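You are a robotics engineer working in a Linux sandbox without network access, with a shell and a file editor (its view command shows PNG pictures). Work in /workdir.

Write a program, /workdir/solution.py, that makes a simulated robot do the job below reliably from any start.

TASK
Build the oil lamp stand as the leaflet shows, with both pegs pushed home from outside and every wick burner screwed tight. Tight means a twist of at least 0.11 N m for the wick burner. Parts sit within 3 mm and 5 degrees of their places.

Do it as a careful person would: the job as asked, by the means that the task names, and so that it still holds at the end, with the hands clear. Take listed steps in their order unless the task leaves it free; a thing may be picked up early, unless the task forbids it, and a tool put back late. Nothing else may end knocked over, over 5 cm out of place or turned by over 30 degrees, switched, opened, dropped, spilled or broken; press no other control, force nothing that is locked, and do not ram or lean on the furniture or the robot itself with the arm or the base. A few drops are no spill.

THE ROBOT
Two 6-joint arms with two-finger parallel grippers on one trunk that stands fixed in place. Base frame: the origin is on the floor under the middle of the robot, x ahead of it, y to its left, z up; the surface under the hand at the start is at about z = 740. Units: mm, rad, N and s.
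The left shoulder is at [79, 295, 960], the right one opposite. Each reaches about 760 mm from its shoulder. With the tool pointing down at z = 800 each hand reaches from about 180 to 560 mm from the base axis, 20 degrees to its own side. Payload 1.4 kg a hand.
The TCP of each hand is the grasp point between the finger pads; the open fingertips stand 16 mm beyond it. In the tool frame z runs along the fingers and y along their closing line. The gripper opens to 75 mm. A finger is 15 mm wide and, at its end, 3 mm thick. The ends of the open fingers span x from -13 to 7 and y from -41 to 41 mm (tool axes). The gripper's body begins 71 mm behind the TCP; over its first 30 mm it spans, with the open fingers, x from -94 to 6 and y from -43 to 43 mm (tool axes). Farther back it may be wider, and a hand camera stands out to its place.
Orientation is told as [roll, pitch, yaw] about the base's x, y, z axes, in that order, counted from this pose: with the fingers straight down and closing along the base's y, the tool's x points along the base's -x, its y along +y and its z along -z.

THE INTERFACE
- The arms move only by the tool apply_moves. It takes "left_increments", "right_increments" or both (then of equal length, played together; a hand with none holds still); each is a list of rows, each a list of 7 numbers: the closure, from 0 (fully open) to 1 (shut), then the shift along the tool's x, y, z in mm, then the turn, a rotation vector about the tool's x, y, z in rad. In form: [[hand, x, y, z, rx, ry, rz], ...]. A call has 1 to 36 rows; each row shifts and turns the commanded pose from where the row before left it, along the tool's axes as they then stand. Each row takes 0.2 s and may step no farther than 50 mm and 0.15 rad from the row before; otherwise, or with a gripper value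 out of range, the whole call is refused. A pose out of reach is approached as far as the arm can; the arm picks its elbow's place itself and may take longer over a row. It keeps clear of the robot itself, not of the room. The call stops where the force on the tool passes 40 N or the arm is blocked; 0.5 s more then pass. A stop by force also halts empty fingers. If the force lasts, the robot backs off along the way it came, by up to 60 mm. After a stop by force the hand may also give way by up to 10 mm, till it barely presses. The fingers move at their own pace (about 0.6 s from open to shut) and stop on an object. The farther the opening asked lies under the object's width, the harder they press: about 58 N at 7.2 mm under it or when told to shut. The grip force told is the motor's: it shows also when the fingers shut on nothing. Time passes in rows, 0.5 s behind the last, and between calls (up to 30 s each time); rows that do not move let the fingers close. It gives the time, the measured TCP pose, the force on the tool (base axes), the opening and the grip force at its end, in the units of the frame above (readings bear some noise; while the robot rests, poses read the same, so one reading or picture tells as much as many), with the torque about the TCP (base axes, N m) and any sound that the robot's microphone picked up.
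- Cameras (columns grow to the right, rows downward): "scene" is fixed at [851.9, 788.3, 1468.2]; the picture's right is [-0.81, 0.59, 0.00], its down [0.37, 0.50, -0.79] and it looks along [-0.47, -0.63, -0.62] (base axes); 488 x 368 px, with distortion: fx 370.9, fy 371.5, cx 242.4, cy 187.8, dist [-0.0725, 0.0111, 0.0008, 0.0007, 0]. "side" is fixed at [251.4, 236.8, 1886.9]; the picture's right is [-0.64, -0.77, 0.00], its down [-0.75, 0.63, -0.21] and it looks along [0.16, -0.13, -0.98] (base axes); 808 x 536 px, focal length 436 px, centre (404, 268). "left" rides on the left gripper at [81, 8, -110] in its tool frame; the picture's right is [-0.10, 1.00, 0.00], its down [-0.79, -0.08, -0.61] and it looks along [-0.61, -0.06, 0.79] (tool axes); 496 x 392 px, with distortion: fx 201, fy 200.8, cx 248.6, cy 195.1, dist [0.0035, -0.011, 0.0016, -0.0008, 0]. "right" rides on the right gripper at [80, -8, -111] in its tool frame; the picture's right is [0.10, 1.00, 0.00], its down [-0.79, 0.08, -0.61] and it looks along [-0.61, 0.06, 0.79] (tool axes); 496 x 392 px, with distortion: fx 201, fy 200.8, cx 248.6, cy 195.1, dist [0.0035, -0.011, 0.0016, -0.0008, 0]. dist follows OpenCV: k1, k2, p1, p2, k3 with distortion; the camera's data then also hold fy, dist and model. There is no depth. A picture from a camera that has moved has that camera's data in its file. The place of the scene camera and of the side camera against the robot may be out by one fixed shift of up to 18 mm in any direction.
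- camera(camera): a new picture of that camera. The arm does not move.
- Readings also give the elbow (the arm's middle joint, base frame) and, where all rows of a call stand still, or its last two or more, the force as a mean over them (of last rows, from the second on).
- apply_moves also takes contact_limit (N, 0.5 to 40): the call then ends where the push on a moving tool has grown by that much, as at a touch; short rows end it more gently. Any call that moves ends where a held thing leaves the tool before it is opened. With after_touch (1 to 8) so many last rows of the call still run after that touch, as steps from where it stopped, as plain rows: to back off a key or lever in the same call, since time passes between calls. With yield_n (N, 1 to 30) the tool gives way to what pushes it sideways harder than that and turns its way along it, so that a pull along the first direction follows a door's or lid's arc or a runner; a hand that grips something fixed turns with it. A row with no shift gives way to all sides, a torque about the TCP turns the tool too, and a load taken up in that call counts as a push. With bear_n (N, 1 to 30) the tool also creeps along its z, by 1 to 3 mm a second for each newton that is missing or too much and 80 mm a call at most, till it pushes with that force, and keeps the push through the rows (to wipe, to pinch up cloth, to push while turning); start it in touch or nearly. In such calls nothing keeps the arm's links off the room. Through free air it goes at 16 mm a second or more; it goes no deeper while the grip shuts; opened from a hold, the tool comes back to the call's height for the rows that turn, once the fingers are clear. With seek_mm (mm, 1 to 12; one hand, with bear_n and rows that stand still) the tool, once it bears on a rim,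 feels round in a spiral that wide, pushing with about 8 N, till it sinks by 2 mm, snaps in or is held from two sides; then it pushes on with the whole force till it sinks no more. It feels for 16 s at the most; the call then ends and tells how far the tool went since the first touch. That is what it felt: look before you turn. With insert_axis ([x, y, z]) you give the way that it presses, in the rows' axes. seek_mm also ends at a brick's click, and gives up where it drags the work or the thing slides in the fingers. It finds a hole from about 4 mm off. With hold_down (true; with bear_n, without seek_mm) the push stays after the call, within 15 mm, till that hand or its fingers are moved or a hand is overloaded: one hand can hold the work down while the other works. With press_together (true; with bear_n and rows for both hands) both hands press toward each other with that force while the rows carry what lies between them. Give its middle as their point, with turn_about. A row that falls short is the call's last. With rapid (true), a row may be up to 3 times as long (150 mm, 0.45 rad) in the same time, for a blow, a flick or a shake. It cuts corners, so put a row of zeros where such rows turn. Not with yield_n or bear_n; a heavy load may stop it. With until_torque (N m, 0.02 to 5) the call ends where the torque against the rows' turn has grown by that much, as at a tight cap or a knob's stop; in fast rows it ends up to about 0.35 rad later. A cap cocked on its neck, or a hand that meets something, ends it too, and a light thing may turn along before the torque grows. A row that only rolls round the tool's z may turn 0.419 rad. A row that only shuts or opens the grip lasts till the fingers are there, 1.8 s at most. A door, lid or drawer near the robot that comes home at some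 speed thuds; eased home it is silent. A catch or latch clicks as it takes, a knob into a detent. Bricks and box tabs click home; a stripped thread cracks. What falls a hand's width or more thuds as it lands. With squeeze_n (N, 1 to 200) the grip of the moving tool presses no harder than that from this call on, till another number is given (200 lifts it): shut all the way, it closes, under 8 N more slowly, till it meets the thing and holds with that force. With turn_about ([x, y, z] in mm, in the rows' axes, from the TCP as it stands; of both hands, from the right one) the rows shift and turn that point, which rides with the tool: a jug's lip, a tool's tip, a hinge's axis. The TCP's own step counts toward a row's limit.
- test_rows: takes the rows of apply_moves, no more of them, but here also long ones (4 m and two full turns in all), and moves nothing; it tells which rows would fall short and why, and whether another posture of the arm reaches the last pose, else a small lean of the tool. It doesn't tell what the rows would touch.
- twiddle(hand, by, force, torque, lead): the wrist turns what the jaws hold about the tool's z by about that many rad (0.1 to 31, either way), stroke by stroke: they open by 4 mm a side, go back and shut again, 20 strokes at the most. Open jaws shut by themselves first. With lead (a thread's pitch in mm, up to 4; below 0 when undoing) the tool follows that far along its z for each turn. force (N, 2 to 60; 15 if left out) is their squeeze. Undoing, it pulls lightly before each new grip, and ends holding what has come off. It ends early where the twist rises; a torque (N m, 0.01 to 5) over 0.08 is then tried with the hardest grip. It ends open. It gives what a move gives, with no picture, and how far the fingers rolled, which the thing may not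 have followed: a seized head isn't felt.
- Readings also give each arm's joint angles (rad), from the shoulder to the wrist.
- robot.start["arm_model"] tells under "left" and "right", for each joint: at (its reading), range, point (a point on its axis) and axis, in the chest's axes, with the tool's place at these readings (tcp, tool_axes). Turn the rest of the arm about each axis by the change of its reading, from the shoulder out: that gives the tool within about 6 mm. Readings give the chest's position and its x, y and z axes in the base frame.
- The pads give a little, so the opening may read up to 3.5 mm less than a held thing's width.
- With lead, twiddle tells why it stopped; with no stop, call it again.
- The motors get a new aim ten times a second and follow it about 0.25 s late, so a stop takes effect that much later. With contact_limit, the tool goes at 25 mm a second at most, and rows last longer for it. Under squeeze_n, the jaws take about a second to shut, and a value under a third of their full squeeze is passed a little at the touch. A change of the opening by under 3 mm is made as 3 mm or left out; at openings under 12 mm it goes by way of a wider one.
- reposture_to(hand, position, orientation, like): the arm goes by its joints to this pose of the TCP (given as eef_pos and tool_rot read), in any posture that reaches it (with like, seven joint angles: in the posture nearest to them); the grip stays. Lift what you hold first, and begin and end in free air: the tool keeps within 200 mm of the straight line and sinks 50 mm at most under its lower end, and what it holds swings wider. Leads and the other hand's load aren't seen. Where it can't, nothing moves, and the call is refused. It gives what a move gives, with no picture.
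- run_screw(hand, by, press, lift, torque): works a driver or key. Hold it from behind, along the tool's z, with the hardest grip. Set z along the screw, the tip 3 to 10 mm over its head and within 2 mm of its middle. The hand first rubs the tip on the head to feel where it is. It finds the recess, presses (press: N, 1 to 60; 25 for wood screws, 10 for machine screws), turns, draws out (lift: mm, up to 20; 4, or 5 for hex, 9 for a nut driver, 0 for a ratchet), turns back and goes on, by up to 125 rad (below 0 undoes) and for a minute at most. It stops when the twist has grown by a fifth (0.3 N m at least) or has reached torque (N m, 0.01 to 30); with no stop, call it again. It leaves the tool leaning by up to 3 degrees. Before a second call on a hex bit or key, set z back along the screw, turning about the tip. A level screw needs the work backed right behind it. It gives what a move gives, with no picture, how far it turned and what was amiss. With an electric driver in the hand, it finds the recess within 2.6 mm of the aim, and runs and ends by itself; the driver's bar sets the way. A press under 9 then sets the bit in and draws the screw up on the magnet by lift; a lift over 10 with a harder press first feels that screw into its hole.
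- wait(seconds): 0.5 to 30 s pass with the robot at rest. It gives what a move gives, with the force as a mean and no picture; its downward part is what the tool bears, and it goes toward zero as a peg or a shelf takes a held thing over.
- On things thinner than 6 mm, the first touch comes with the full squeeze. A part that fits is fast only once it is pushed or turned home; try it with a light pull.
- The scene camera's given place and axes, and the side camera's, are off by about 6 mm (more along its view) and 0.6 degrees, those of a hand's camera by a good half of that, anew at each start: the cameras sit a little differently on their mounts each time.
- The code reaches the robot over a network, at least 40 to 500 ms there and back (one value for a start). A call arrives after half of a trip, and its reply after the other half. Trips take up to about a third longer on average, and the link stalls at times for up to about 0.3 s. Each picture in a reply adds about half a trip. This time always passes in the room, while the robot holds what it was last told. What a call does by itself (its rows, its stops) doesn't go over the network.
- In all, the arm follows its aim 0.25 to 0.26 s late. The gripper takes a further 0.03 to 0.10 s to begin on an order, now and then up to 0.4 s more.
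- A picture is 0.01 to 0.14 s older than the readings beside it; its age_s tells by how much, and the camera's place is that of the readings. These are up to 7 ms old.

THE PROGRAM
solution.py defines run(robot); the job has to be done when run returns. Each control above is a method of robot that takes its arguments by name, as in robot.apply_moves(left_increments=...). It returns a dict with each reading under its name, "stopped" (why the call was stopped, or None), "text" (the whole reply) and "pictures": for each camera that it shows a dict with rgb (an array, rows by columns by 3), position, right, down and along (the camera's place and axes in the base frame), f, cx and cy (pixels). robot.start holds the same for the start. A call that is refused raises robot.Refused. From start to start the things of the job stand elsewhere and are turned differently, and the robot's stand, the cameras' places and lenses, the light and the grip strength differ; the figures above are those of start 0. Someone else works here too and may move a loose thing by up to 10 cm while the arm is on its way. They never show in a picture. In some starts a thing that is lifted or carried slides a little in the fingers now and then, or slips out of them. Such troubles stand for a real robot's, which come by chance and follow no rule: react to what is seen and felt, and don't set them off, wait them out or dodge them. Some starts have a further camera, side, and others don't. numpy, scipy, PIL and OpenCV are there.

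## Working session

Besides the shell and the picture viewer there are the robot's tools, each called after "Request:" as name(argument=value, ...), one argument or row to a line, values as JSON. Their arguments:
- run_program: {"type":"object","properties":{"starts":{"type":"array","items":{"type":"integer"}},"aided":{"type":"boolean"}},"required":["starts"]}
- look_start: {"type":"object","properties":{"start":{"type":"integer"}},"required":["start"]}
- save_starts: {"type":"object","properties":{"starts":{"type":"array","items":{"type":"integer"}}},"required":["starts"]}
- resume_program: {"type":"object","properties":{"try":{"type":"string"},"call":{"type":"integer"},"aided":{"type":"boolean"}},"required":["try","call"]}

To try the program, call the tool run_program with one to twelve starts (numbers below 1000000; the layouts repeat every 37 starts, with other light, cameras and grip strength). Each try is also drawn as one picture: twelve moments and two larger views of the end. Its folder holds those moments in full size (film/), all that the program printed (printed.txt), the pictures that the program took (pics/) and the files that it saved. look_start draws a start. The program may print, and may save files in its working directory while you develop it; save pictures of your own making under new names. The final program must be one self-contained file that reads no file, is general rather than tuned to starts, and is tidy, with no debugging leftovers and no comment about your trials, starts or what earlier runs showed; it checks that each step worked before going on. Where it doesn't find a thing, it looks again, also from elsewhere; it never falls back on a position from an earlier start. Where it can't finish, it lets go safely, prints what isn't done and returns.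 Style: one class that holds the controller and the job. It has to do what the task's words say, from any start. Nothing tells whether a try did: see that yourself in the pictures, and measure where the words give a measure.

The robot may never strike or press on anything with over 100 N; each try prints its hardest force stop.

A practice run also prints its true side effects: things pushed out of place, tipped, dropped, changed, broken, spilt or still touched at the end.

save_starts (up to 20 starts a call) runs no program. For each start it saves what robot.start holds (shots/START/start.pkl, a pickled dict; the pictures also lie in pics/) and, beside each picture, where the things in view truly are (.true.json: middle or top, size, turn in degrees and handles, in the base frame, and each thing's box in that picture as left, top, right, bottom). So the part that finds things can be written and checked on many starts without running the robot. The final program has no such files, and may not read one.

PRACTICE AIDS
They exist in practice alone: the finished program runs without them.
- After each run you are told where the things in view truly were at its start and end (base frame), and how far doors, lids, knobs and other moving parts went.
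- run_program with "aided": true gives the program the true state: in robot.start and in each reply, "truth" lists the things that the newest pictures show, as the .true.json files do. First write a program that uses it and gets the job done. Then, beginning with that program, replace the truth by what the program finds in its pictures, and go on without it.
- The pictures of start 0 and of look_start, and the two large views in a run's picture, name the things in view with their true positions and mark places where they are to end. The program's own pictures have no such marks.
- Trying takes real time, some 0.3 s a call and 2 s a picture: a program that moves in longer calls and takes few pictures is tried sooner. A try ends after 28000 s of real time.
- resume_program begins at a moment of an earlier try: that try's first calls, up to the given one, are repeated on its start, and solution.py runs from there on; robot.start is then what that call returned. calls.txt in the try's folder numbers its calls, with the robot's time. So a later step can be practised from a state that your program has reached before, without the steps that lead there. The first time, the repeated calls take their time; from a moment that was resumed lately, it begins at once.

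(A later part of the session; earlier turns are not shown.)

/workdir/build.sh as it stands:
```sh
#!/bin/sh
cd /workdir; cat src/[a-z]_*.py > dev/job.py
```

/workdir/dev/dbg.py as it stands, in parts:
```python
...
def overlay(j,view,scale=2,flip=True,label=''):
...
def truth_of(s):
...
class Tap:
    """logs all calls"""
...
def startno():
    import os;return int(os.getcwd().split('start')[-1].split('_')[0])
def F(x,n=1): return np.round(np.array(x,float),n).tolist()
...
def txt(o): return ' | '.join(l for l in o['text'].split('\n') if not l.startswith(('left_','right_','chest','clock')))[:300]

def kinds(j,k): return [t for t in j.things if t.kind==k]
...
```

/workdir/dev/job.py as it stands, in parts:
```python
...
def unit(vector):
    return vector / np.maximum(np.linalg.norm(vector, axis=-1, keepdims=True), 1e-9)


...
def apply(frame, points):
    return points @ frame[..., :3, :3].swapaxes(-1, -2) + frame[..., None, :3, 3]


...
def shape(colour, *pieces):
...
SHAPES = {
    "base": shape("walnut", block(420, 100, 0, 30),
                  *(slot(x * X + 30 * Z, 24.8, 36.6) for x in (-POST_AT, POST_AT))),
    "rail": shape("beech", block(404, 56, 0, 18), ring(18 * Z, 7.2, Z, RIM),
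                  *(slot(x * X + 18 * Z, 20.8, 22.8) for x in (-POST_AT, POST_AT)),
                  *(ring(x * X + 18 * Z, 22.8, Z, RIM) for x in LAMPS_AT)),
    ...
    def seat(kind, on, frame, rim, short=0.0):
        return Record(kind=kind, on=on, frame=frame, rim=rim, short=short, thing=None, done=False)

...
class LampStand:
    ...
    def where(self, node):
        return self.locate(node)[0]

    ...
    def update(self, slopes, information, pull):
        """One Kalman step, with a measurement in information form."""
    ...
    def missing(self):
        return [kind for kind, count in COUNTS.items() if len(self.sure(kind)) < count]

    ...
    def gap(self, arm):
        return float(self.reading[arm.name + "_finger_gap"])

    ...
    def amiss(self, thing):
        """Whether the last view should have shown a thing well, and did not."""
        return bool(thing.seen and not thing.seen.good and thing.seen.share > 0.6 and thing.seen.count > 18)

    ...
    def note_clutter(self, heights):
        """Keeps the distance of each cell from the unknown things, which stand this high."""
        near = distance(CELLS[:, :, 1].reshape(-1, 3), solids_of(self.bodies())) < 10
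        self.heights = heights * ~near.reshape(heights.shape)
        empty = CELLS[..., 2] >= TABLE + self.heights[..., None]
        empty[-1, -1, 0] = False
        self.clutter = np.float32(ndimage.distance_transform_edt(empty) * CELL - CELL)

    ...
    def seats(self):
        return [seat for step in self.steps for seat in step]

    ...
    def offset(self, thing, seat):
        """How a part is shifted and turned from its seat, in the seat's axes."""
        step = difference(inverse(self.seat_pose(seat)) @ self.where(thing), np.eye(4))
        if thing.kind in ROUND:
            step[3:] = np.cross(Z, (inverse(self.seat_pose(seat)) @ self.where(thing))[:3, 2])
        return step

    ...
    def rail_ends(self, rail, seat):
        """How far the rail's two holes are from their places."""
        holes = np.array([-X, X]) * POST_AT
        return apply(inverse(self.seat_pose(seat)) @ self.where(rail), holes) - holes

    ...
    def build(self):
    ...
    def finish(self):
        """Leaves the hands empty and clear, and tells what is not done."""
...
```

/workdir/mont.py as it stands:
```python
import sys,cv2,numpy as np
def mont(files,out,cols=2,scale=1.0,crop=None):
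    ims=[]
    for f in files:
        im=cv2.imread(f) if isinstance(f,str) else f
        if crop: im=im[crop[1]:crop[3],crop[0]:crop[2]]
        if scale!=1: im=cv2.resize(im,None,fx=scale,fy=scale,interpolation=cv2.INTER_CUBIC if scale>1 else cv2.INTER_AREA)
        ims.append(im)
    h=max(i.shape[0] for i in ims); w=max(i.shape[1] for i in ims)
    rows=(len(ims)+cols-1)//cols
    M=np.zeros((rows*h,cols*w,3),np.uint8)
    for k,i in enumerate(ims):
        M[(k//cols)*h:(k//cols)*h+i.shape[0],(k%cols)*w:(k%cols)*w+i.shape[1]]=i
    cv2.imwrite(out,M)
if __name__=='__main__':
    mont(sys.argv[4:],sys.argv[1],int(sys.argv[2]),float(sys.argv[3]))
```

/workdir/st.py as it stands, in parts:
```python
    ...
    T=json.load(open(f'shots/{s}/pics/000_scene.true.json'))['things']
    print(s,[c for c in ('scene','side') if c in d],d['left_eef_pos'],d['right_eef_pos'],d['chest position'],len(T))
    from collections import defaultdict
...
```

```bash
cd /workdir && cat > dev/live.py <<'EOF'
from dbg import *
import os,glob,traceback,functools
class Live(LampStand):
    def ev(s,*t):
        with open('ev.txt','a') as f: print(f"{s.robot.n+s.__dict__.get('n0',0):4d} {s.reading['clock']:6.1f}",*t,file=f)
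    def nm(s,t): return t.kind+str(F(s.where(t)[:3,3],0))
    def look(s,a,picture=None):
        v=super().look(a,picture)
        if picture is None:
            n=s.robot.n+s.__dict__.get('n0',0);who=[f.name for f in traceback.extract_stack()[:-1] if f.filename.endswith('job.py')][-3:]
            os.makedirs('o',exist_ok=True);cv2.imwrite(f'o/{n}.jpg',overlay(s,v,2,label=f'{n} {a.name} '+'>'.join(who)),[1,80])
            L=a.load;x=''
            if L: x=f' load {L.kind} '+(f'sup{L.seen.support:.2f} n{L.seen.count} col{L.seen.colour:.2f} w{L.seen.weakest:.2f} step{F(L.seen.step*[1,1,1,57,57,57])}' if L.seen else 'unseen')
            s.ev('  look',a.name[0],'>'.join(who[-2:]),f'{v.found}/{v.amiss}',[f'{t.kind}:{t.seen.support:.2f}/{t.seen.colour:.2f}/{t.seen.weakest:.2f}' for t in s.things if s.amiss(t)] or '',x)
        return v
    def take(s,r):
        if r['stopped']: s.ev('  STOP',r['stopped'],txt(r)[:160])
        return super().take(r)
    def relax(s,a):
        s.ev('  relax',a.name[0],sys._getframe(1).f_code.co_name,F((a.aim-a.joints)*1e3,0));super().relax(a)
    def note_map(s,*v): s.ev('map',*v)
    def note_stroke(s,a,h,f,tw): s.ev(f'  stroke h{h:.2f} f{f} tw{tw:.3f} lag{F(a.lag*1e3,0)} F{s.reading[a.name+"_force"]}')
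    def survey(s):
        if s.things: return
        super().survey();s.ev('survey',len(s.things),'missing',s.missing())
        T=truth_of(startno());e=[]
        for k,f in T:
            d=[np.linalg.norm(apply(s.where(t),t.shape.skin.mean(0)[None])-apply(f,SHAPES[k].skin.mean(0)[None])) for t in kinds(s,k)];e.append(min(d+[99]))
        s.ev('err',F(e))
        if not s.missing(): pickle.dump((s.table_top,s.heights,[(t.kind,s.where(t)) for t in s.things]),open(f'/workdir/v/lay{startno()%37}.pkl','wb'))
    def ck(s):
        n=s.robot.n+s.__dict__.get('n0',0);d={k:v for k,v in vars(s).items() if k not in('robot','clutter')};d['n0']=n
        pickle.dump(d,open(f'ck_{n}_{s.reading["clock"]:.2f}.pkl','wb'));s.ev('CK',n)
    def advance(s,step):
        s.ck();t0=time.process_time()
        try: super().advance(step)
        except Exception as e:
            s.ev('SETBACK',type(e).__name__,str(e)[:200],'>'.join(f.name for f in traceback.extract_tb(e.__traceback__) if f.filename.endswith('job.py')));raise
    def carry_out(s,m):
        g=s.where(m.thing)@m.turn@m.grip;e=m.end.frame@m.grip;tl=lambda g:round(np.degrees(np.arccos(-g[2,2])))
        s.ev('MOVE',s.nm(m.thing),m.arm.name,'->','seat' if m.end.seat else 'stop',F(m.end.frame[:3,3],0),'w',m.width,'tilt',tl(g),tl(e));super().carry_out(m)
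    def shut_on(s,arms,t,w):
        try: super().shut_on(arms,t,w)
        finally: s.ev('  shut',[s.gap(a) for a in arms],w)
    def O(s,t,seat): return F(s.offset(t,seat)*[1,1,1,57.3,57.3,57.3])
    def sink(s,a,seat,h):
        b=s.O(a.load,seat);super().sink(a,seat,h);s.ev('  sink',h,b,s.O(a.load,seat),s.reading[a.name+'_force'])
    def feel_round(s,a,seat,d):
        b=s.O(a.load,seat);super().feel_round(a,seat,d);s.ev('  feel',b,s.O(a.load,seat))
    def enter(s,a,seat):
        s.cur=seat
        try: super().enter(a,seat)
        finally: s.cur=None
    def glide(s,a,tool,pace=12.,learn=True):
        c=s.__dict__.get('cur');b=c and pace==5 and s.O(a.load,c)
        super().glide(a,tool,pace,learn)
        if b: s.ev('  tap rim',c.rim,b,s.O(a.load,c))
    def confirm(s,t,seat):
        b=s.O(t,seat)
        try: super().confirm(t,seat)
        finally: s.ev('  confirm',t.kind,b,s.O(t,seat))
    def move_rail(s,rail,*fr,**k):
        super().move_rail(rail,*fr,**k);s.ev('  rail',F(s.rail_ends(rail,s.steps[2][0])),s.O(rail,s.steps[2][0])[3],[s.reading[a.name+'_force'] for a in s.arms])
    def press(s,p):
        b=[s.where(a.tool) for a,_,_ in p];super().press(p)
        s.ev('  press',[(round(np.linalg.norm(f)),F((s.where(a.tool)-q)[:3,3]@unit(f))) for (a,f,_),q in zip(p,b)])
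    def push_pegs(s,seats):
        s.ev('PUSH',[s.O(q.thing,q) for q in seats])
        try: super().push_pegs(seats)
        finally: s.ev('  pushed',[s.O(q.thing,q) for q in seats])
    def screw(s,seat): s.ev('SCREW',s.nm(seat.thing));super().screw(seat)
    def screwing_grip(s,b):
        r=super().screwing_grip(b);s.ev('  grip',r[0].name,'tilt',round(np.degrees(np.arccos(-r[1].frame[2,2]))),F(r[2:],2));return r
    def fit_rail(s,*a): s.ev('RAIL');super().fit_rail(*a)
    def lose(s,t): s.ev('  LOSE',s.nm(t),sys._getframe(1).f_code.co_name);super().lose(t)
    def recover(s):
        s.ev('RECOVER')
        try: super().recover()
        except Exception as e:
            s.ev('SETBACK',type(e).__name__,str(e)[:200],'>'.join(f.name for f in traceback.extract_tb(e.__traceback__) if f.filename.endswith('job.py')));raise
        s.ev('  missing',s.missing())
def load(path,robot,cls=Live):
    j=cls.__new__(cls);j.__dict__.update(pickle.load(open(path,'rb')));j.robot=robot
    for t in j.things: t.shape=SHAPES[t.kind]
    j.note_clutter(j.heights);return j
def run(robot,cls=Live):
    c=robot.start['clock']
    if c>0:
        P=glob.glob(f'/workdir/runs/*_start{startno()}*/ck_*_*.*.pkl');P=[p for p in P if abs(float(p[:-4].split('_')[-1])-c)<.3]
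        p=min(P,key=lambda p:np.abs(np.subtract(*[r['left_eef_pos']+r['right_eef_pos'] for r in(pickle.load(open(p,'rb'))['reading'],robot.start)])).sum())
        j=load(p,Tap(robot),cls);j.ev('resumed',p)
    else: j=cls(Tap(robot))
    try: j.build();j.finish()
    except Exception: j.ev(traceback.format_exc());print(traceback.format_exc()[-600:])
    j.ev('END',[q.kind for q in j.seats() if not q.done]);j.ck()
EOF
cat > solution.py <<'EOF'
import sys;sys.path[:0]=['/workdir/dev']
from live import run
EOF
./build.sh; cd dev && OMP_NUM_THREADS=1 python -c "import live"; ls /workdir/runs | tail -12; df -h /workdir | tail -1
```

```text
023_start27
024_start27
025_start38
025_start44
025_start48
025_start51
025_start55
025_start59
025_start63
025_start65
025_start70
025_start73
/dev/vda        252G  2.3G   79G   3% /
```

Request:
run_program(
  starts=[2,6,27],
)

```text
start 2: the program ran to its end; ended at 1297 s after 742 calls; force stops 0; side effects: none; picture: runs/026_start2/film.png
truly, at the start (base frame, mm): lamp stand base middle [456.0, -8.0, 755.0], turned -88.0 degrees; lamp rail middle [327.0, 12.0, 749.0], turned -87.0 degrees; stand post middle [567.0, 16.0, 796.0], turned -144.0 degrees; locking peg middle [244.0, 170.0, 748.0], turned -94.0 degrees; stand post middle [299.0, -338.0, 796.0], turned -166.0 degrees; locking peg middle [238.0, -9.0, 748.0], turned -83.0 degrees; green oil lamp middle [456.0, 414.0, 766.0], turned 78.0 degrees; glass chimney middle [556.0, 177.0, 771.0], turned 41.0 degrees; yellow oil lamp middle [600.0, 300.0, 766.0], turned -78.0 degrees; glass chimney middle [314.0, 494.0, 771.0], turned 32.0 degrees; yellow oil lamp middle [365.0, -288.0, 766.0], turned 89.0 degrees; glass chimney middle [607.0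, -313.0, 771.0], turned 3.0 degrees; green oil lamp middle [407.0, -467.0, 766.0], turned -136.0 degrees; glass chimney middle [434.0, -355.0, 771.0], turned -17.0 degrees; crescent finial middle [274.0, -418.0, 828.0], turned 94.0 degrees; wick burner middle [353.0, 334.0, 757.0], turned 103.0 degrees
truly, at the end (base frame, mm): lamp stand base middle [456.0, -8.0, 755.0], turned -88.0 degrees; lamp rail middle [456.0, -8.0, 827.0], turned -88.0 degrees; stand post middle [450.0, 170.0, 804.0], turned -88.0 degrees; locking peg middle [450.0, 176.0, 844.0], turned -178.0 degrees; stand post middle [462.0, -186.0, 804.0], turned -88.0 degrees; locking peg middle [462.0, -192.0, 844.0], turned 92.0 degrees; green oil lamp middle [451.0, 118.0, 850.0], turned 25.0 degrees; glass chimney middle [556.0, 177.0, 771.0], turned 41.0 degrees; yellow oil lamp middle [600.0, 300.0, 766.0], turned -78.0 degrees; glass chimney middle [314.0, 494.0, 771.0], turned 32.0 degrees; yellow oil lamp middle [456.0, -56.0, 850.0], turned 117.0 degrees; glass chimney middle [607.0, -313.0, 771.0], turned 3.0 degrees; green oil lamp middle [407.0, -458.0, 766.0], turned -135.0 degrees; glass chimney middle [434.0, -355.0, 771.0], turned -17.0 degrees; crescent finial middle [274.0, -418.0, 828.0], turned 94.0 degrees; wick burner middle [353.0, 334.0, 757.0], turned 103.0 degrees
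Setback: the peg did not stay where it was left
Setback: the peg is not found
Setback: the peg is not found
Setback: a peg is not home yet
Setback: the green is not seen in the hand
Setback: the green is not seen in the hand
Setback: the green is not seen in the hand
Setback: the green is not seen in the hand
Setback: the green is not seen in the hand
Setback: the green is not seen in the hand
Setback: the green is not seen in the hand
Setback: the green is not seen in the hand
Not done: green, yellow, burner, burner, burner, burner, chimney, chimney, chimney, chimney, finial

start 6: the program ran to its end; ended at 734 s after 392 calls; force stops 0; side effects: none; picture: runs/026_start6/film.png
truly, at the start (base frame, mm): lamp stand base middle [466.0, -29.0, 755.0], turned -92.0 degrees; lamp rail middle [343.0, 33.0, 749.0], turned -85.0 degrees; stand post middle [437.0, 265.0, 796.0], turned 161.0 degrees; locking peg middle [221.0, 91.0, 748.0], turned -78.0 degrees; stand post middle [428.0, -466.0, 796.0], turned 45.0 degrees; locking peg middle [249.0, -48.0, 748.0], turned -78.0 degrees; green oil lamp middle [378.0, 454.0, 766.0], turned -173.0 degrees; glass chimney middle [358.0, 381.0, 771.0], turned -15.0 degrees; yellow oil lamp middle [616.0, 367.0, 766.0], turned -84.0 degrees; glass chimney middle [572.0, 227.0, 771.0], turned -179.0 degrees; yellow oil lamp middle [584.0, 19.0, 766.0], turned -28.0 degrees; glass chimney middle [254.0, -156.0, 771.0], turned -135.0 degrees; green oil lamp middle [306.0, -402.0, 766.0], turned -16.0 degrees; glass chimney middle [463.0, -328.0, 771.0], turned -28.0 degrees; crescent finial middle [566.0, -130.0, 828.0], turned -81.0 degrees; wick burner middle [446.0, 404.0, 757.0], turned 126.0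 degrees
truly, at the end (base frame, mm): lamp stand base middle [466.0, -26.0, 755.0], turned -92.0 degrees; lamp rail middle [466.0, -26.0, 827.0], turned -92.0 degrees; stand post middle [471.0, 152.0, 804.0], turned 88.0 degrees; locking peg middle [471.0, 174.0, 843.0], turned 51.0 degrees; stand post middle [461.0, -204.0, 804.0], turned 88.0 degrees; locking peg middle [461.0, -289.0, 748.0], turned 39.0 degrees; green oil lamp middle [378.0, 454.0, 766.0], turned -173.0 degrees; glass chimney middle [358.0, 381.0, 771.0], turned -15.0 degrees; yellow oil lamp middle [616.0, 367.0, 766.0], turned -84.0 degrees; glass chimney middle [572.0, 227.0, 771.0], turned -179.0 degrees; yellow oil lamp middle [584.0, 19.0, 766.0], turned -28.0 degrees; glass chimney middle [254.0, -156.0, 771.0], turned -135.0 degrees; green oil lamp middle [306.0, -402.0, 766.0], turned -16.0 degrees; glass chimney middle [292.0, -30.0, 771.0], turned 26.0 degrees; crescent finial middle [566.0, -130.0, 828.0], turned -81.0 degrees; wick burner middle [446.0, 404.0, 757.0], turned 126.0 degrees
Setback: the peg does not sit right
Setback: the peg is not where it was
Setback: the hand does not get to the peg
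Setback: the hand does not get to the peg
Setback: the hand does not get to the peg
Setback: the hand does not get to the peg
Setback: the hand does not get to the peg
Setback: the hand does not get to the peg
Not done: peg, peg, green, yellow, yellow, green, burner, burner, burner, burner, chimney, chimney, chimney, chimney, finial

start 27: the program ran to its end; ended at 681 s after 369 calls; force stops 0; side effects: none; picture: runs/026_start27/film.png
truly, at the start (base frame, mm): lamp stand base middle [401.0, -47.0, 755.0], turned -90.0 degrees; lamp rail middle [300.0, -20.0, 749.0], turned -92.0 degrees; stand post middle [316.0, 224.0, 796.0], turned -20.0 degrees; locking peg middle [212.0, -50.0, 748.0], turned -75.0 degrees; stand post middle [397.0, -314.0, 796.0], turned 55.0 degrees; locking peg middle [229.0, -229.0, 748.0], turned -103.0 degrees; green oil lamp middle [525.0, 415.0, 766.0], turned 46.0 degrees; glass chimney middle [283.0, 304.0, 771.0], turned -35.0 degrees; yellow oil lamp middle [458.0, 250.0, 766.0], turned 118.0 degrees; glass chimney middle [378.0, 328.0, 771.0], turned 41.0 degrees; yellow oil lamp middle [346.0, -500.0, 766.0], turned 47.0 degrees; glass chimney middle [622.0, -275.0, 771.0], turned 49.0 degrees; green oil lamp middle [332.0, -379.0, 766.0], turned 2.0 degrees; glass chimney middle [524.0, -120.0, 771.0], turned -1.0 degrees; crescent finial middle [288.0, -270.0, 828.0], turned -131.0 degrees; wick burner middle [404.0, 445.0, 757.0], turned -91.0 degrees
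truly, at the end (base frame, mm): lamp stand base middle [401.0, -47.0, 755.0], turned -90.0 degrees; lamp rail middle [400.0, -47.0, 827.0], turned -90.0 degrees; stand post middle [401.0, -225.0, 804.0], turned -90.0 degrees; locking peg middle [277.0, 433.0, 748.0], turned 0.0 degrees; stand post middle [400.0, 131.0, 804.0], turned 90.0 degrees; locking peg middle [401.0, -243.0, 844.0], turned 90.0 degrees; green oil lamp middle [525.0, 415.0, 766.0], turned 46.0 degrees; glass chimney middle [283.0, 304.0, 771.0], turned -35.0 degrees; yellow oil lamp middle [458.0, 250.0, 766.0], turned 118.0 degrees; glass chimney middle [378.0, 328.0, 771.0], turned 41.0 degrees; yellow oil lamp middle [346.0, -500.0, 766.0], turned 47.0 degrees; glass chimney middle [622.0, -275.0, 771.0], turned 49.0 degrees; green oil lamp middle [332.0, -379.0, 766.0], turned 2.0 degrees; glass chimney middle [524.0, -120.0, 771.0], turned -1.0 degrees; crescent finial middle [288.0, -270.0, 828.0], turned -131.0 degrees; wick burner middle [404.0, 445.0, 757.0], turned -91.0 degrees
Setback: the hand does not get to the peg
Setback: the hand does not get to the peg
Setback: the hand does not get to the peg
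Setback: the hand does not get to the peg
Setback: the hand does not get to the peg
Setback: the hand does not get to the peg
Setback: the hand does not get to the peg
Setback: the hand does not get to the peg
Not done: peg, peg, green, yellow, yellow, green, burner, burner, burner, burner, chimney, chimney, chimney, chimney, finial
```

```bash
cd /workdir && grep -v "  look" runs/026_start2/ev.txt | cut -c1-210 | head -150
```

```text
  10   18.4   relax l follow [-3.0, 17.0, 2.0, 2.0, -10.0, -11.0]
  35   42.9   LOSE burner[563.0, -145.0, 740.0] weed
  35   54.3   LOSE chimney[440.0, -392.0, 740.0] weed
  35   58.9   LOSE green[411.0, -507.0, 740.0] weed
  35   61.8   LOSE burner[292.0, -298.0, 740.0] weed
  35   61.8   LOSE yellow[367.0, -316.0, 740.0] weed
  35   61.8 map 0 141 2
  37   83.7 survey 19 missing []
  37   83.7 err [2.9, 2.2, 2.6, 3.8, 1.0, 1.1, 5.8, 2.9, 5.7, 4.7, 3.2, 0.9, 2.7, 0.8, 1.2, 2.5]
  37   83.7 CK 37
  37   83.7 CK 37
  37   83.7 MOVE post[300.0, -337.0, 740.0] right -> seat [463.0, -186.0, 748.0] w 36 tilt 0 0
  45  103.4   shut [35.5] [36]
  55  118.2   tap rim 22 [-0.5, -0.1, 26.4, -0.0, 0.2, -0.2] [1.2, -0.7, 20.1, -0.0, -0.2, 0.1]
  57  119.8   sink 26 [-0.1, -0.7, 19.8, -0.0, 0.2, 0.1] [-0.0, 1.0, 24.7, 0.5, 0.2, 0.1] [-1.2, 0.2, -1.7]
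  68  130.7   tap rim 22 [0.4, 0.4, 25.0, 0.2, -0.2, -0.1] [2.3, -1.8, 21.0, -0.2, -0.3, 0.2]
  71  152.2   feel [2.3, -1.8, 21.0, -0.2, -0.3, 0.2] [3.2, 0.7, 19.3, 0.4, -0.2, -0.2]
  73  154.9   sink -3.0 [1.0, 0.2, 18.9, 0.3, 0.3, -0.2] [-0.1, 0.1, 0.2, -0.1, 0.4, -0.2] [1.0, 0.9, 2.1]
  74  156.4   relax r release [4.0, 24.0, 2.0, -11.0, -0.0, 2.0]
  77  159.6   confirm post [0.1, -0.0, -0.6, 0.1, -0.4, 0.1] [0.1, -0.0, -0.6, 0.1, -0.4, 0.1]
  77  159.6 CK 77
  77  159.6 MOVE post[570.0, 16.0, 740.0] left -> seat [453.0, 170.0, 748.0] w 24 tilt 40 40
  78  165.5   relax r follow [-8.0, -16.0, 9.0, 12.0, -12.0, 6.0]
  80  171.9   relax l follow [5.0, 18.0, -7.0, -22.0, -11.0, -10.0]
  88  182.2   shut [23.5] [24]
  90  184.1   relax l follow [2.0, -32.0, -12.0, -2.0, -1.0, -1.0]
 107  206.4   tap rim 22 [0.6, -0.0, 26.4, -0.0, 0.0, 0.3] [-1.4, 0.9, 14.9, 0.1, 0.0, -0.2]
 109  209.4   sink -3.0 [-0.4, -0.7, 15.6, -0.1, -0.1, -0.2] [-0.3, -0.7, -0.4, -0.3, -0.1, -0.0] [-2.3, 0.1, 5.3]
 110  211.0   relax l release [-1.0, 14.0, 9.0, -16.0, -1.0, 0.0]
 112  215.1   relax l follow [7.0, -19.0, 5.0, 24.0, 11.0, 16.0]
 114  215.9   confirm post [-0.2, -1.1, -0.2, 0.0, -0.1, 0.0] [-0.2, -1.1, -0.2, 0.0, -0.1, 0.0]
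 114  215.9 CK 114
 114  215.9 RAIL
 131  245.8   shut [55.7, 55.7] [56, 56]
 134  247.7   rail [[24.4, 126.4, -57.6], [24.4, 131.6, -57.2]] 0.2 [[1.6, -1.7, -3.4], [-0.5, -0.5, -2.6]]
 138  257.8   rail [[0.7, 2.1, 52.6], [0.7, 3.0, 55.6]] 0.4 [[-5.9, 1.8, -1.4], [-5.5, -2.0, -1.5]]
 141  259.9   rail [[-0.0, 1.3, 44.3], [-0.0, -0.5, 45.6]] 0.2 [[0.6, 0.4, 0.6], [-1.1, -0.5, 0.5]]
 144  261.7   rail [[-2.3, 0.3, 44.9], [-2.3, -1.0, 42.9]] 0.1 [[3.8, -2.5, -0.6], [-1.3, -1.3, -0.6]]
 147  263.4   rail [[-1.7, 0.4, 44.8], [-1.7, -1.0, 42.8]] 0.0 [[1.6, -0.1, -1.3], [-3.5, -2.9, -2.9]]
 150  265.1   rail [[-1.9, 0.3, 44.9], [-1.9, -0.9, 42.7]] 0.0 [[2.3, -0.4, -0.9], [-0.5, -0.9, -1.0]]
 153  267.4   rail [[-0.4, -0.9, 36.6], [-0.4, -0.4, 36.1]] -0.2 [[-0.4, 0.2, 0.7], [-0.3, -0.7, 1.1]]
 156  269.9   rail [[-0.4, 0.5, 20.1], [-0.4, -0.0, 19.6]] -0.1 [[1.1, -0.6, 1.3], [-1.1, -1.6, 0.3]]
 159  272.2   rail [[-0.0, 0.2, 4.9], [-0.0, 0.0, 5.4]] 0.0 [[-0.3, 1.3, 1.0], [-0.6, -1.3, 0.6]]
 162  274.4   rail [[-0.6, 0.8, 0.3], [-0.6, -0.8, 0.2]] -0.0 [[0.6, 0.5, 5.0], [-3.4, -2.0, 3.2]]
 163  276.3   relax l let_rail_go [2.0, 19.0, 12.0, -8.0, -7.0, 6.0]
 164  277.1   relax r let_rail_go [4.0, 24.0, 4.0, -2.0, 11.0, -5.0]
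 169  283.0   confirm rail [-0.2, -0.1, 0.7, 0.0, -0.0, -0.1] [-0.2, -0.1, 0.7, 0.0, -0.0, -0.1]
 169  283.0 CK 169
 169  283.0 MOVE peg[237.0, 17.0, 748.0] right -> seat [464.0, -179.0, 844.0] w 16 tilt 10 11
 180  305.6   shut [14.9] [16]
 188  316.5   LOSE yellow[367.0, -288.0, 740.0] weed
 197  327.1   tap rim 30 [0.0, -0.7, 34.6, 0.3, 0.1, 0.2] [-0.3, 1.1, 24.3, -0.2, -0.0, -0.2]
 199  329.4   sink 9 [-0.7, 0.4, 24.9, -0.1, 0.2, -0.1] [-2.0, 0.6, 11.7, -0.2, 0.2, 0.0] [-5.5, -1.3, -0.2]
 200  331.4   relax r release [13.0, 23.0, -23.0, -3.0, 4.0, 14.0]
 203  334.7   confirm peg [-2.1, 0.1, 15.2, -0.2, -1.6, -0.0] [-2.1, 0.1, 15.2, -0.2, -1.6, -0.0]
 203  334.7 CK 203
 203  334.7 MOVE peg[245.0, 144.0, 748.0] left -> seat [454.0, 162.0, 844.0] w 16 tilt 10 10
 214  358.6   shut [14.9] [16]
 230  379.1   tap rim 30 [-0.6, -0.5, 33.6, -0.0, 0.2, -0.2] [-0.8, -1.3, 26.7, -0.3, 0.2, -0.2]
 232  381.6   sink 9 [-0.7, -2.6, 25.9, -0.3, -0.1, -0.3] [-1.0, -3.4, 22.2, -1.3, -2.2, -0.6] [-5.2, 3.8, -0.2]
 234  384.5   press [(6, -1.0)]
 235  386.5   sink 9 [-1.6, -3.8, 23.2, -1.3, -2.4, -0.6] [-0.8, -3.5, 22.2, -2.3, -4.4, -0.6] [-2.7, 3.9, 0.7]
 237  389.4   press [(11, -0.3)]
 238  391.4   sink 9 [-1.5, -3.9, 22.5, -2.3, -4.5, -0.7] [-0.9, -3.7, 21.9, -3.2, -6.6, -0.6] [-3.8, 3.7, -0.1]
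 239  392.9   relax l release [1.0, 24.0, -23.0, -2.0, -12.0, 7.0]
 241  396.3   relax l follow [-8.0, -30.0, -13.0, 6.0, -5.0, -11.0]
 243  397.0   LOSE peg[457.0, 171.0, 845.0] release
 243  397.0 SETBACK Setback the peg did not stay where it was left advance>carry_out>insert>release
 243  397.0 RECOVER
 243  397.0   relax l let_go [-4.0, -0.0, -5.0, 3.0, -2.0, -1.0]
 245  400.9   relax r let_go [-0.0, -11.0, 3.0, 7.0, 11.0, 10.0]
 272  471.5   missing ['peg']
 272  471.5 CK 272
 272  471.5 SETBACK Setback the peg is not found advance
 272  471.5 RECOVER
 272  471.5   relax l let_go [-4.0, -12.0, 6.0, 9.0, 6.0, -8.0]
 273  472.7   relax r let_go [-5.0, 18.0, -19.0, 11.0, -9.0, -11.0]
 300  543.1   missing ['peg']
 300  543.1 CK 300
 300  543.1 SETBACK Setback the peg is not found advance
 300  543.1 RECOVER
 300  543.1   relax l let_go [-1.0, -2.0, 2.0, -3.0, -1.0, -0.0]
 301  544.2   relax r let_go [3.0, 26.0, -14.0, 10.0, -12.0, -11.0]
 303  547.6   relax r follow [-5.0, -30.0, 5.0, 18.0, -10.0, -12.0]
 306  561.3   relax l follow [6.0, 16.0, 1.0, -22.0, -10.0, 10.0]
 315  591.0   relax l follow [-13.0, -16.0, 11.0, -8.0, 5.0, 7.0]
 323  617.5   missing []
 323  617.5 CK 323
 323  617.5 MOVE peg[333.0, 303.0, 748.0] left -> stop [516.0, 540.0, 748.0] w 52 tilt 0 0
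 331  633.7   shut [50.9] [52]
 344  654.5   relax l release [3.0, 34.0, 12.0, -15.0, 14.0, 14.0]
 347  657.6 CK 347
 347  657.6 MOVE peg[516.0, 538.0, 750.0] left -> seat [453.0, 162.0, 844.0] w 16 tilt 20 20
 356  672.4   shut [15.1] [16]
 373  692.5   tap rim 30 [0.5, -0.1, 34.8, -0.1, -0.0, -0.0] [0.8, -0.1, 25.4, -0.3, 0.1, 0.1]
 375  694.8   sink 9 [1.4, -0.9, 24.4, -0.3, -0.2, 0.1] [0.8, -0.3, 20.6, -1.4, -1.9, 0.4] [-5.4, 4.5, 2.2]
 377  697.7   press [(6, 14.0)]
 378  698.9   sink 9 [-3.4, 1.0, 6.2, -0.2, 0.5, 0.1] [-2.2, 1.6, 10.7, -0.5, 0.4, 0.4] [4.4, -0.8, -1.5]
 379  700.4   relax l release [-4.0, -23.0, 7.0, 9.0, -10.0, -13.0]
 382  704.0   confirm peg [-1.5, 1.0, 11.0, -0.6, 0.5, 0.9] [-1.5, 1.0, 11.0, -0.6, 0.5, 0.9]
 382  704.0 CK 382
 382  704.0 PUSH [[1.1, -0.5, 16.6, -0.5, -4.1, 0.1], [-1.5, 1.0, 11.0, -0.6, 0.5, 0.9]]
 390  717.2   relax r follow [6.0, -32.0, 1.0, -8.0, 16.0, 10.0]
 397  725.1   press [(4, 11.2), (4, 0.5)]
 399  728.1   press [(4, 1.1), (4, 0.9)]
 401  731.0   press [(7, -0.2), (7, 0.7)]
 403  733.9   press [(7, 0.5), (7, -0.1)]
 405  736.8   press [(11, 2.3), (11, 1.4)]
 407  739.8   press [(15, 17.7), (15, 15.4)]
 407  739.8   relax l push_pegs [5.0, -5.0, -1.0, -6.0, -12.0, 3.0]
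 409  742.9   relax r push_pegs [5.0, -3.0, -1.0, -3.0, -13.0, -1.0]
 411  746.0   relax r follow [-7.0, -19.0, -26.0, 19.0, 13.0, -14.0]
 418  767.3   pushed [[0.0, 0.0, -2.5, 0.1, 0.2, 0.1], [0.0, 0.0, 0.9, -0.2, 0.5, -0.1]]
 418  767.3 SETBACK Setback a peg is not home yet advance>push_pegs
 418  767.3 RECOVER
 418  767.3   relax l let_go [-4.0, -14.0, 8.0, 11.0, 9.0, -6.0]
 419  768.5   relax r let_go [6.0, 23.0, -11.0, -17.0, -17.0, -14.0]
 421  771.6   missing []
 421  771.6 CK 421
 421  771.6 PUSH [[0.0, 0.0, -2.5, 0.1, 0.2, 0.1], [0.0, 0.0, 0.9, -0.2, 0.5, -0.1]]
 423  781.2   relax l follow [9.0, 20.0, -17.0, -7.0, -10.0, -9.0]
 432  791.9   LOSE yellow[367.0, -288.0, 740.0] weed
 435  796.4   press [(4, 0.2), (4, 0.6)]
 437  799.4   press [(4, -0.1), (4, 0.0)]
 439  802.4   press [(7, 0.2), (7, 0.2)]
 441  805.3   press [(7, 0.0), (7, -0.2)]
 443  808.3   press [(11, 0.3), (11, 0.4)]
 443  808.3   relax l push_pegs [8.0, -3.0, -4.0, -3.0, -7.0, 4.0]
 445  811.4   relax r push_pegs [6.0, -4.0, 0.0, -3.0, -12.0, -1.0]
 452  837.1   relax r follow [8.0, 16.0, 1.0, -8.0, 15.0, 12.0]
 454  837.8   pushed [[0.1, 0.1, 0.2, 0.2, 0.1, -0.0], [-0.0, 0.0, -0.9, 0.1, -0.1, -0.2]]
 454  837.8 CK 454
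 454  837.8 MOVE green[460.0, 415.0, 740.0] left -> seat [455.0, 117.0, 825.0] w 44 tilt 10 10
 463  858.4   shut [42.5] [44]
 465  860.2   relax l follow [0.0, -34.0, -12.0, 8.0, -3.0, -0.0]
 468  866.6   relax l follow [8.0, 26.0, -27.0, 16.0, -6.0, -13.0]
 476  873.6 SETBACK Setback the green is not seen in the hand advance>carry_out>insert>enter>align>check_load
 476  873.6 RECOVER
 476  873.6   relax l let_go [0.0, -34.0, 5.0, -16.0, -2.0, 0.0]
 484  888.0   relax l release [-4.0, 19.0, 6.0, -6.0, -4.0, 5.0]
 487  891.4   relax r let_go [-3.0, -14.0, 3.0, 5.0, -9.0, -8.0]
 491  901.7   missing []
 491  901.7 CK 491
 491  901.7 MOVE green[459.0, 412.0, 738.0] left -> seat [455.0, 117.0, 825.0] w 44 tilt 11 10
 501  922.3   shut [42.5] [44]
 515  942.4   tap rim 12 [-0.5, -0.3, 16.0, 0.4, -0.1, 0.0] [0.9, 0.6, 9.8, 0.3, -0.1, 0.0]
 517  944.6   sink 16 [-0.1, 0.6, 9.4, 0.4, -0.1, 0.0] [0.2, 0.8, 16.3, 0.4, -0.1, 0.0] [0.8, -0.5, -2.6]
 519  947.5   tap rim 12 [-0.2, 0.5, 15.4, 0.6, -0.1, 0.0] [0.7, 1.5, 9.8, -0.0, 0.0, 0.0]
 520  954.6   feel [0.7, 1.5, 9.8, -0.0, 0.0, 0.0] [0.9, -1.4, 4.8, -0.1, 0.2, 0.0]
 522  956.7   sink -3.0 [-0.3, -1.6, 4.5, 0.0, 0.1, -0.0] [-0.1, -0.7, -1.3, -0.1, 0.1, 0.0] [0.5, 0.6, 3.0]
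```

```bash
cd /workdir && cat > m.sh <<'EOF'
#!/bin/bash
# m.sh RUN cols scale call...
d=$(ls -d runs/$1* | head -1); c=$2; s=$3; shift 3; f=(); for n in "$@"; do f+=("$d/o/$n.jpg"); done
python mont.py v/m.png $c $s "${f[@]}"
EOF
chmod +x m.sh; awk '$1>=215 && $1<=243' runs/026_start2/ev.txt | grep look | cut -c1-200;  awk '$1>=463 && $1<=476' runs/026_start2/ev.txt | grep look | cut -c1-200; ./m.sh 026_start2 2 0.75 229 231 242 475
```

```text
 215  358.6   look l carry_out>pick 6/0   load peg sup0.79 n40 col0.80 w0.72 step[0.0, 0.9, 0.2, -0.1, 0.0, -0.1]
 217  360.9   look l check_load>sight 5/0   load peg sup0.58 n41 col0.62 w0.37 step[-0.1, 0.0, -0.0, -0.1, 0.0, -0.1]
 219  366.8   look l check_load>sight 6/0   load peg sup0.46 n41 col0.87 w0.37 step[0.0, -0.1, -0.0, -0.1, -0.0, 0.0]
 224  371.9   look l check_load>sight 6/0   load peg sup0.91 n38 col1.00 w0.84 step[-0.0, -0.5, -0.4, -0.0, 0.0, -0.0]
 228  375.7   look l check_load>sight 6/0   load peg sup0.96 n38 col1.00 w0.93 step[-0.0, -0.1, -0.1, -0.0, 0.0, 0.0]
 231  379.1   look l check_load>sight 5/0   load peg sup0.96 n30 col1.00 w0.93 step[0.0, -0.0, -0.1, 0.0, 0.0, 0.1]
 243  397.0   look l release>sight 5/1 ['peg:0.32/0.59/0.07'] 
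 464  858.4   look l carry_out>pick 3/0   load green sup0.68 n105 col0.68 w0.54 step[0.5, 0.3, 0.7, -0.0, -0.1, -0.0]
 467  861.0   look l check_load>sight 3/0   load green sup0.52 n106 col0.65 w0.45 step[0.2, 0.0, 0.0, 0.0, -0.1, 0.0]
 470  867.4   look l check_load>sight 11/1 ['green:0.68/0.26/0.62']  load green sup0.68 n105 col0.26 w0.62 step[0.5, -0.2, -0.1, -0.1, -0.2, -0.0]
 475  873.6   look l check_load>sight 10/1 ['green:0.69/0.26/0.60']  load green sup0.69 n100 col0.26 w0.60 step[-0.4, 0.3, 0.2, 0.2, 0.3, -0.0]
 476  873.6   look l check_load>sight 10/1 ['green:0.69/0.26/0.60']  load green sup0.69 n100 col0.26 w0.60 step[-0.4, 0.3, 0.2, 0.2, 0.3, -0.0][ WARN:0@0.009] global loadsave.cpp:275 findDecoder imread_('runs/026_start2/o/229.jpg'): can't open/read file: check file path/integrity
Traceback (most recent call last):
  File "/workdir/mont.py", line 16, in <module>
    mont(sys.argv[4:],sys.argv[1],int(sys.argv[2]),float(sys.argv[3]))
    ~~~~^^^^^^^^^^^^^^^^^^^^^^^^^^^^^^^^^^^^^^^^^^^^^^^^^^^^^^^^^^^^^^
  File "/workdir/mont.py", line 7, in mont
    if scale!=1: im=cv2.resize(im,None,fx=scale,fy=scale,interpolation=cv2.INTER_CUBIC if scale>1 else cv2.INTER_AREA)
                    ~~~~~~~~~~^^^^^^^^^^^^^^^^^^^^^^^^^^^^^^^^^^^^^^^^^^^^^^^^^^^^^^^^^^^^^^^^^^^^^^^^^^^^^^^^^^^^^^^^
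cv2.error: OpenCV(4.12.0) /io/opencv/modules/imgproc/src/resize.cpp:4208: error: (-215:Assertion failed) !ssize.empty() in function 'resize'
```

View /workdir/v/m.png

```text
The path /workdir/v/m.png does not exist. Please provide a valid path.
```

```bash
cd /workdir && ./m.sh 026_start2 2 0.75 228 231 243 475
```

```text
(no output)
```

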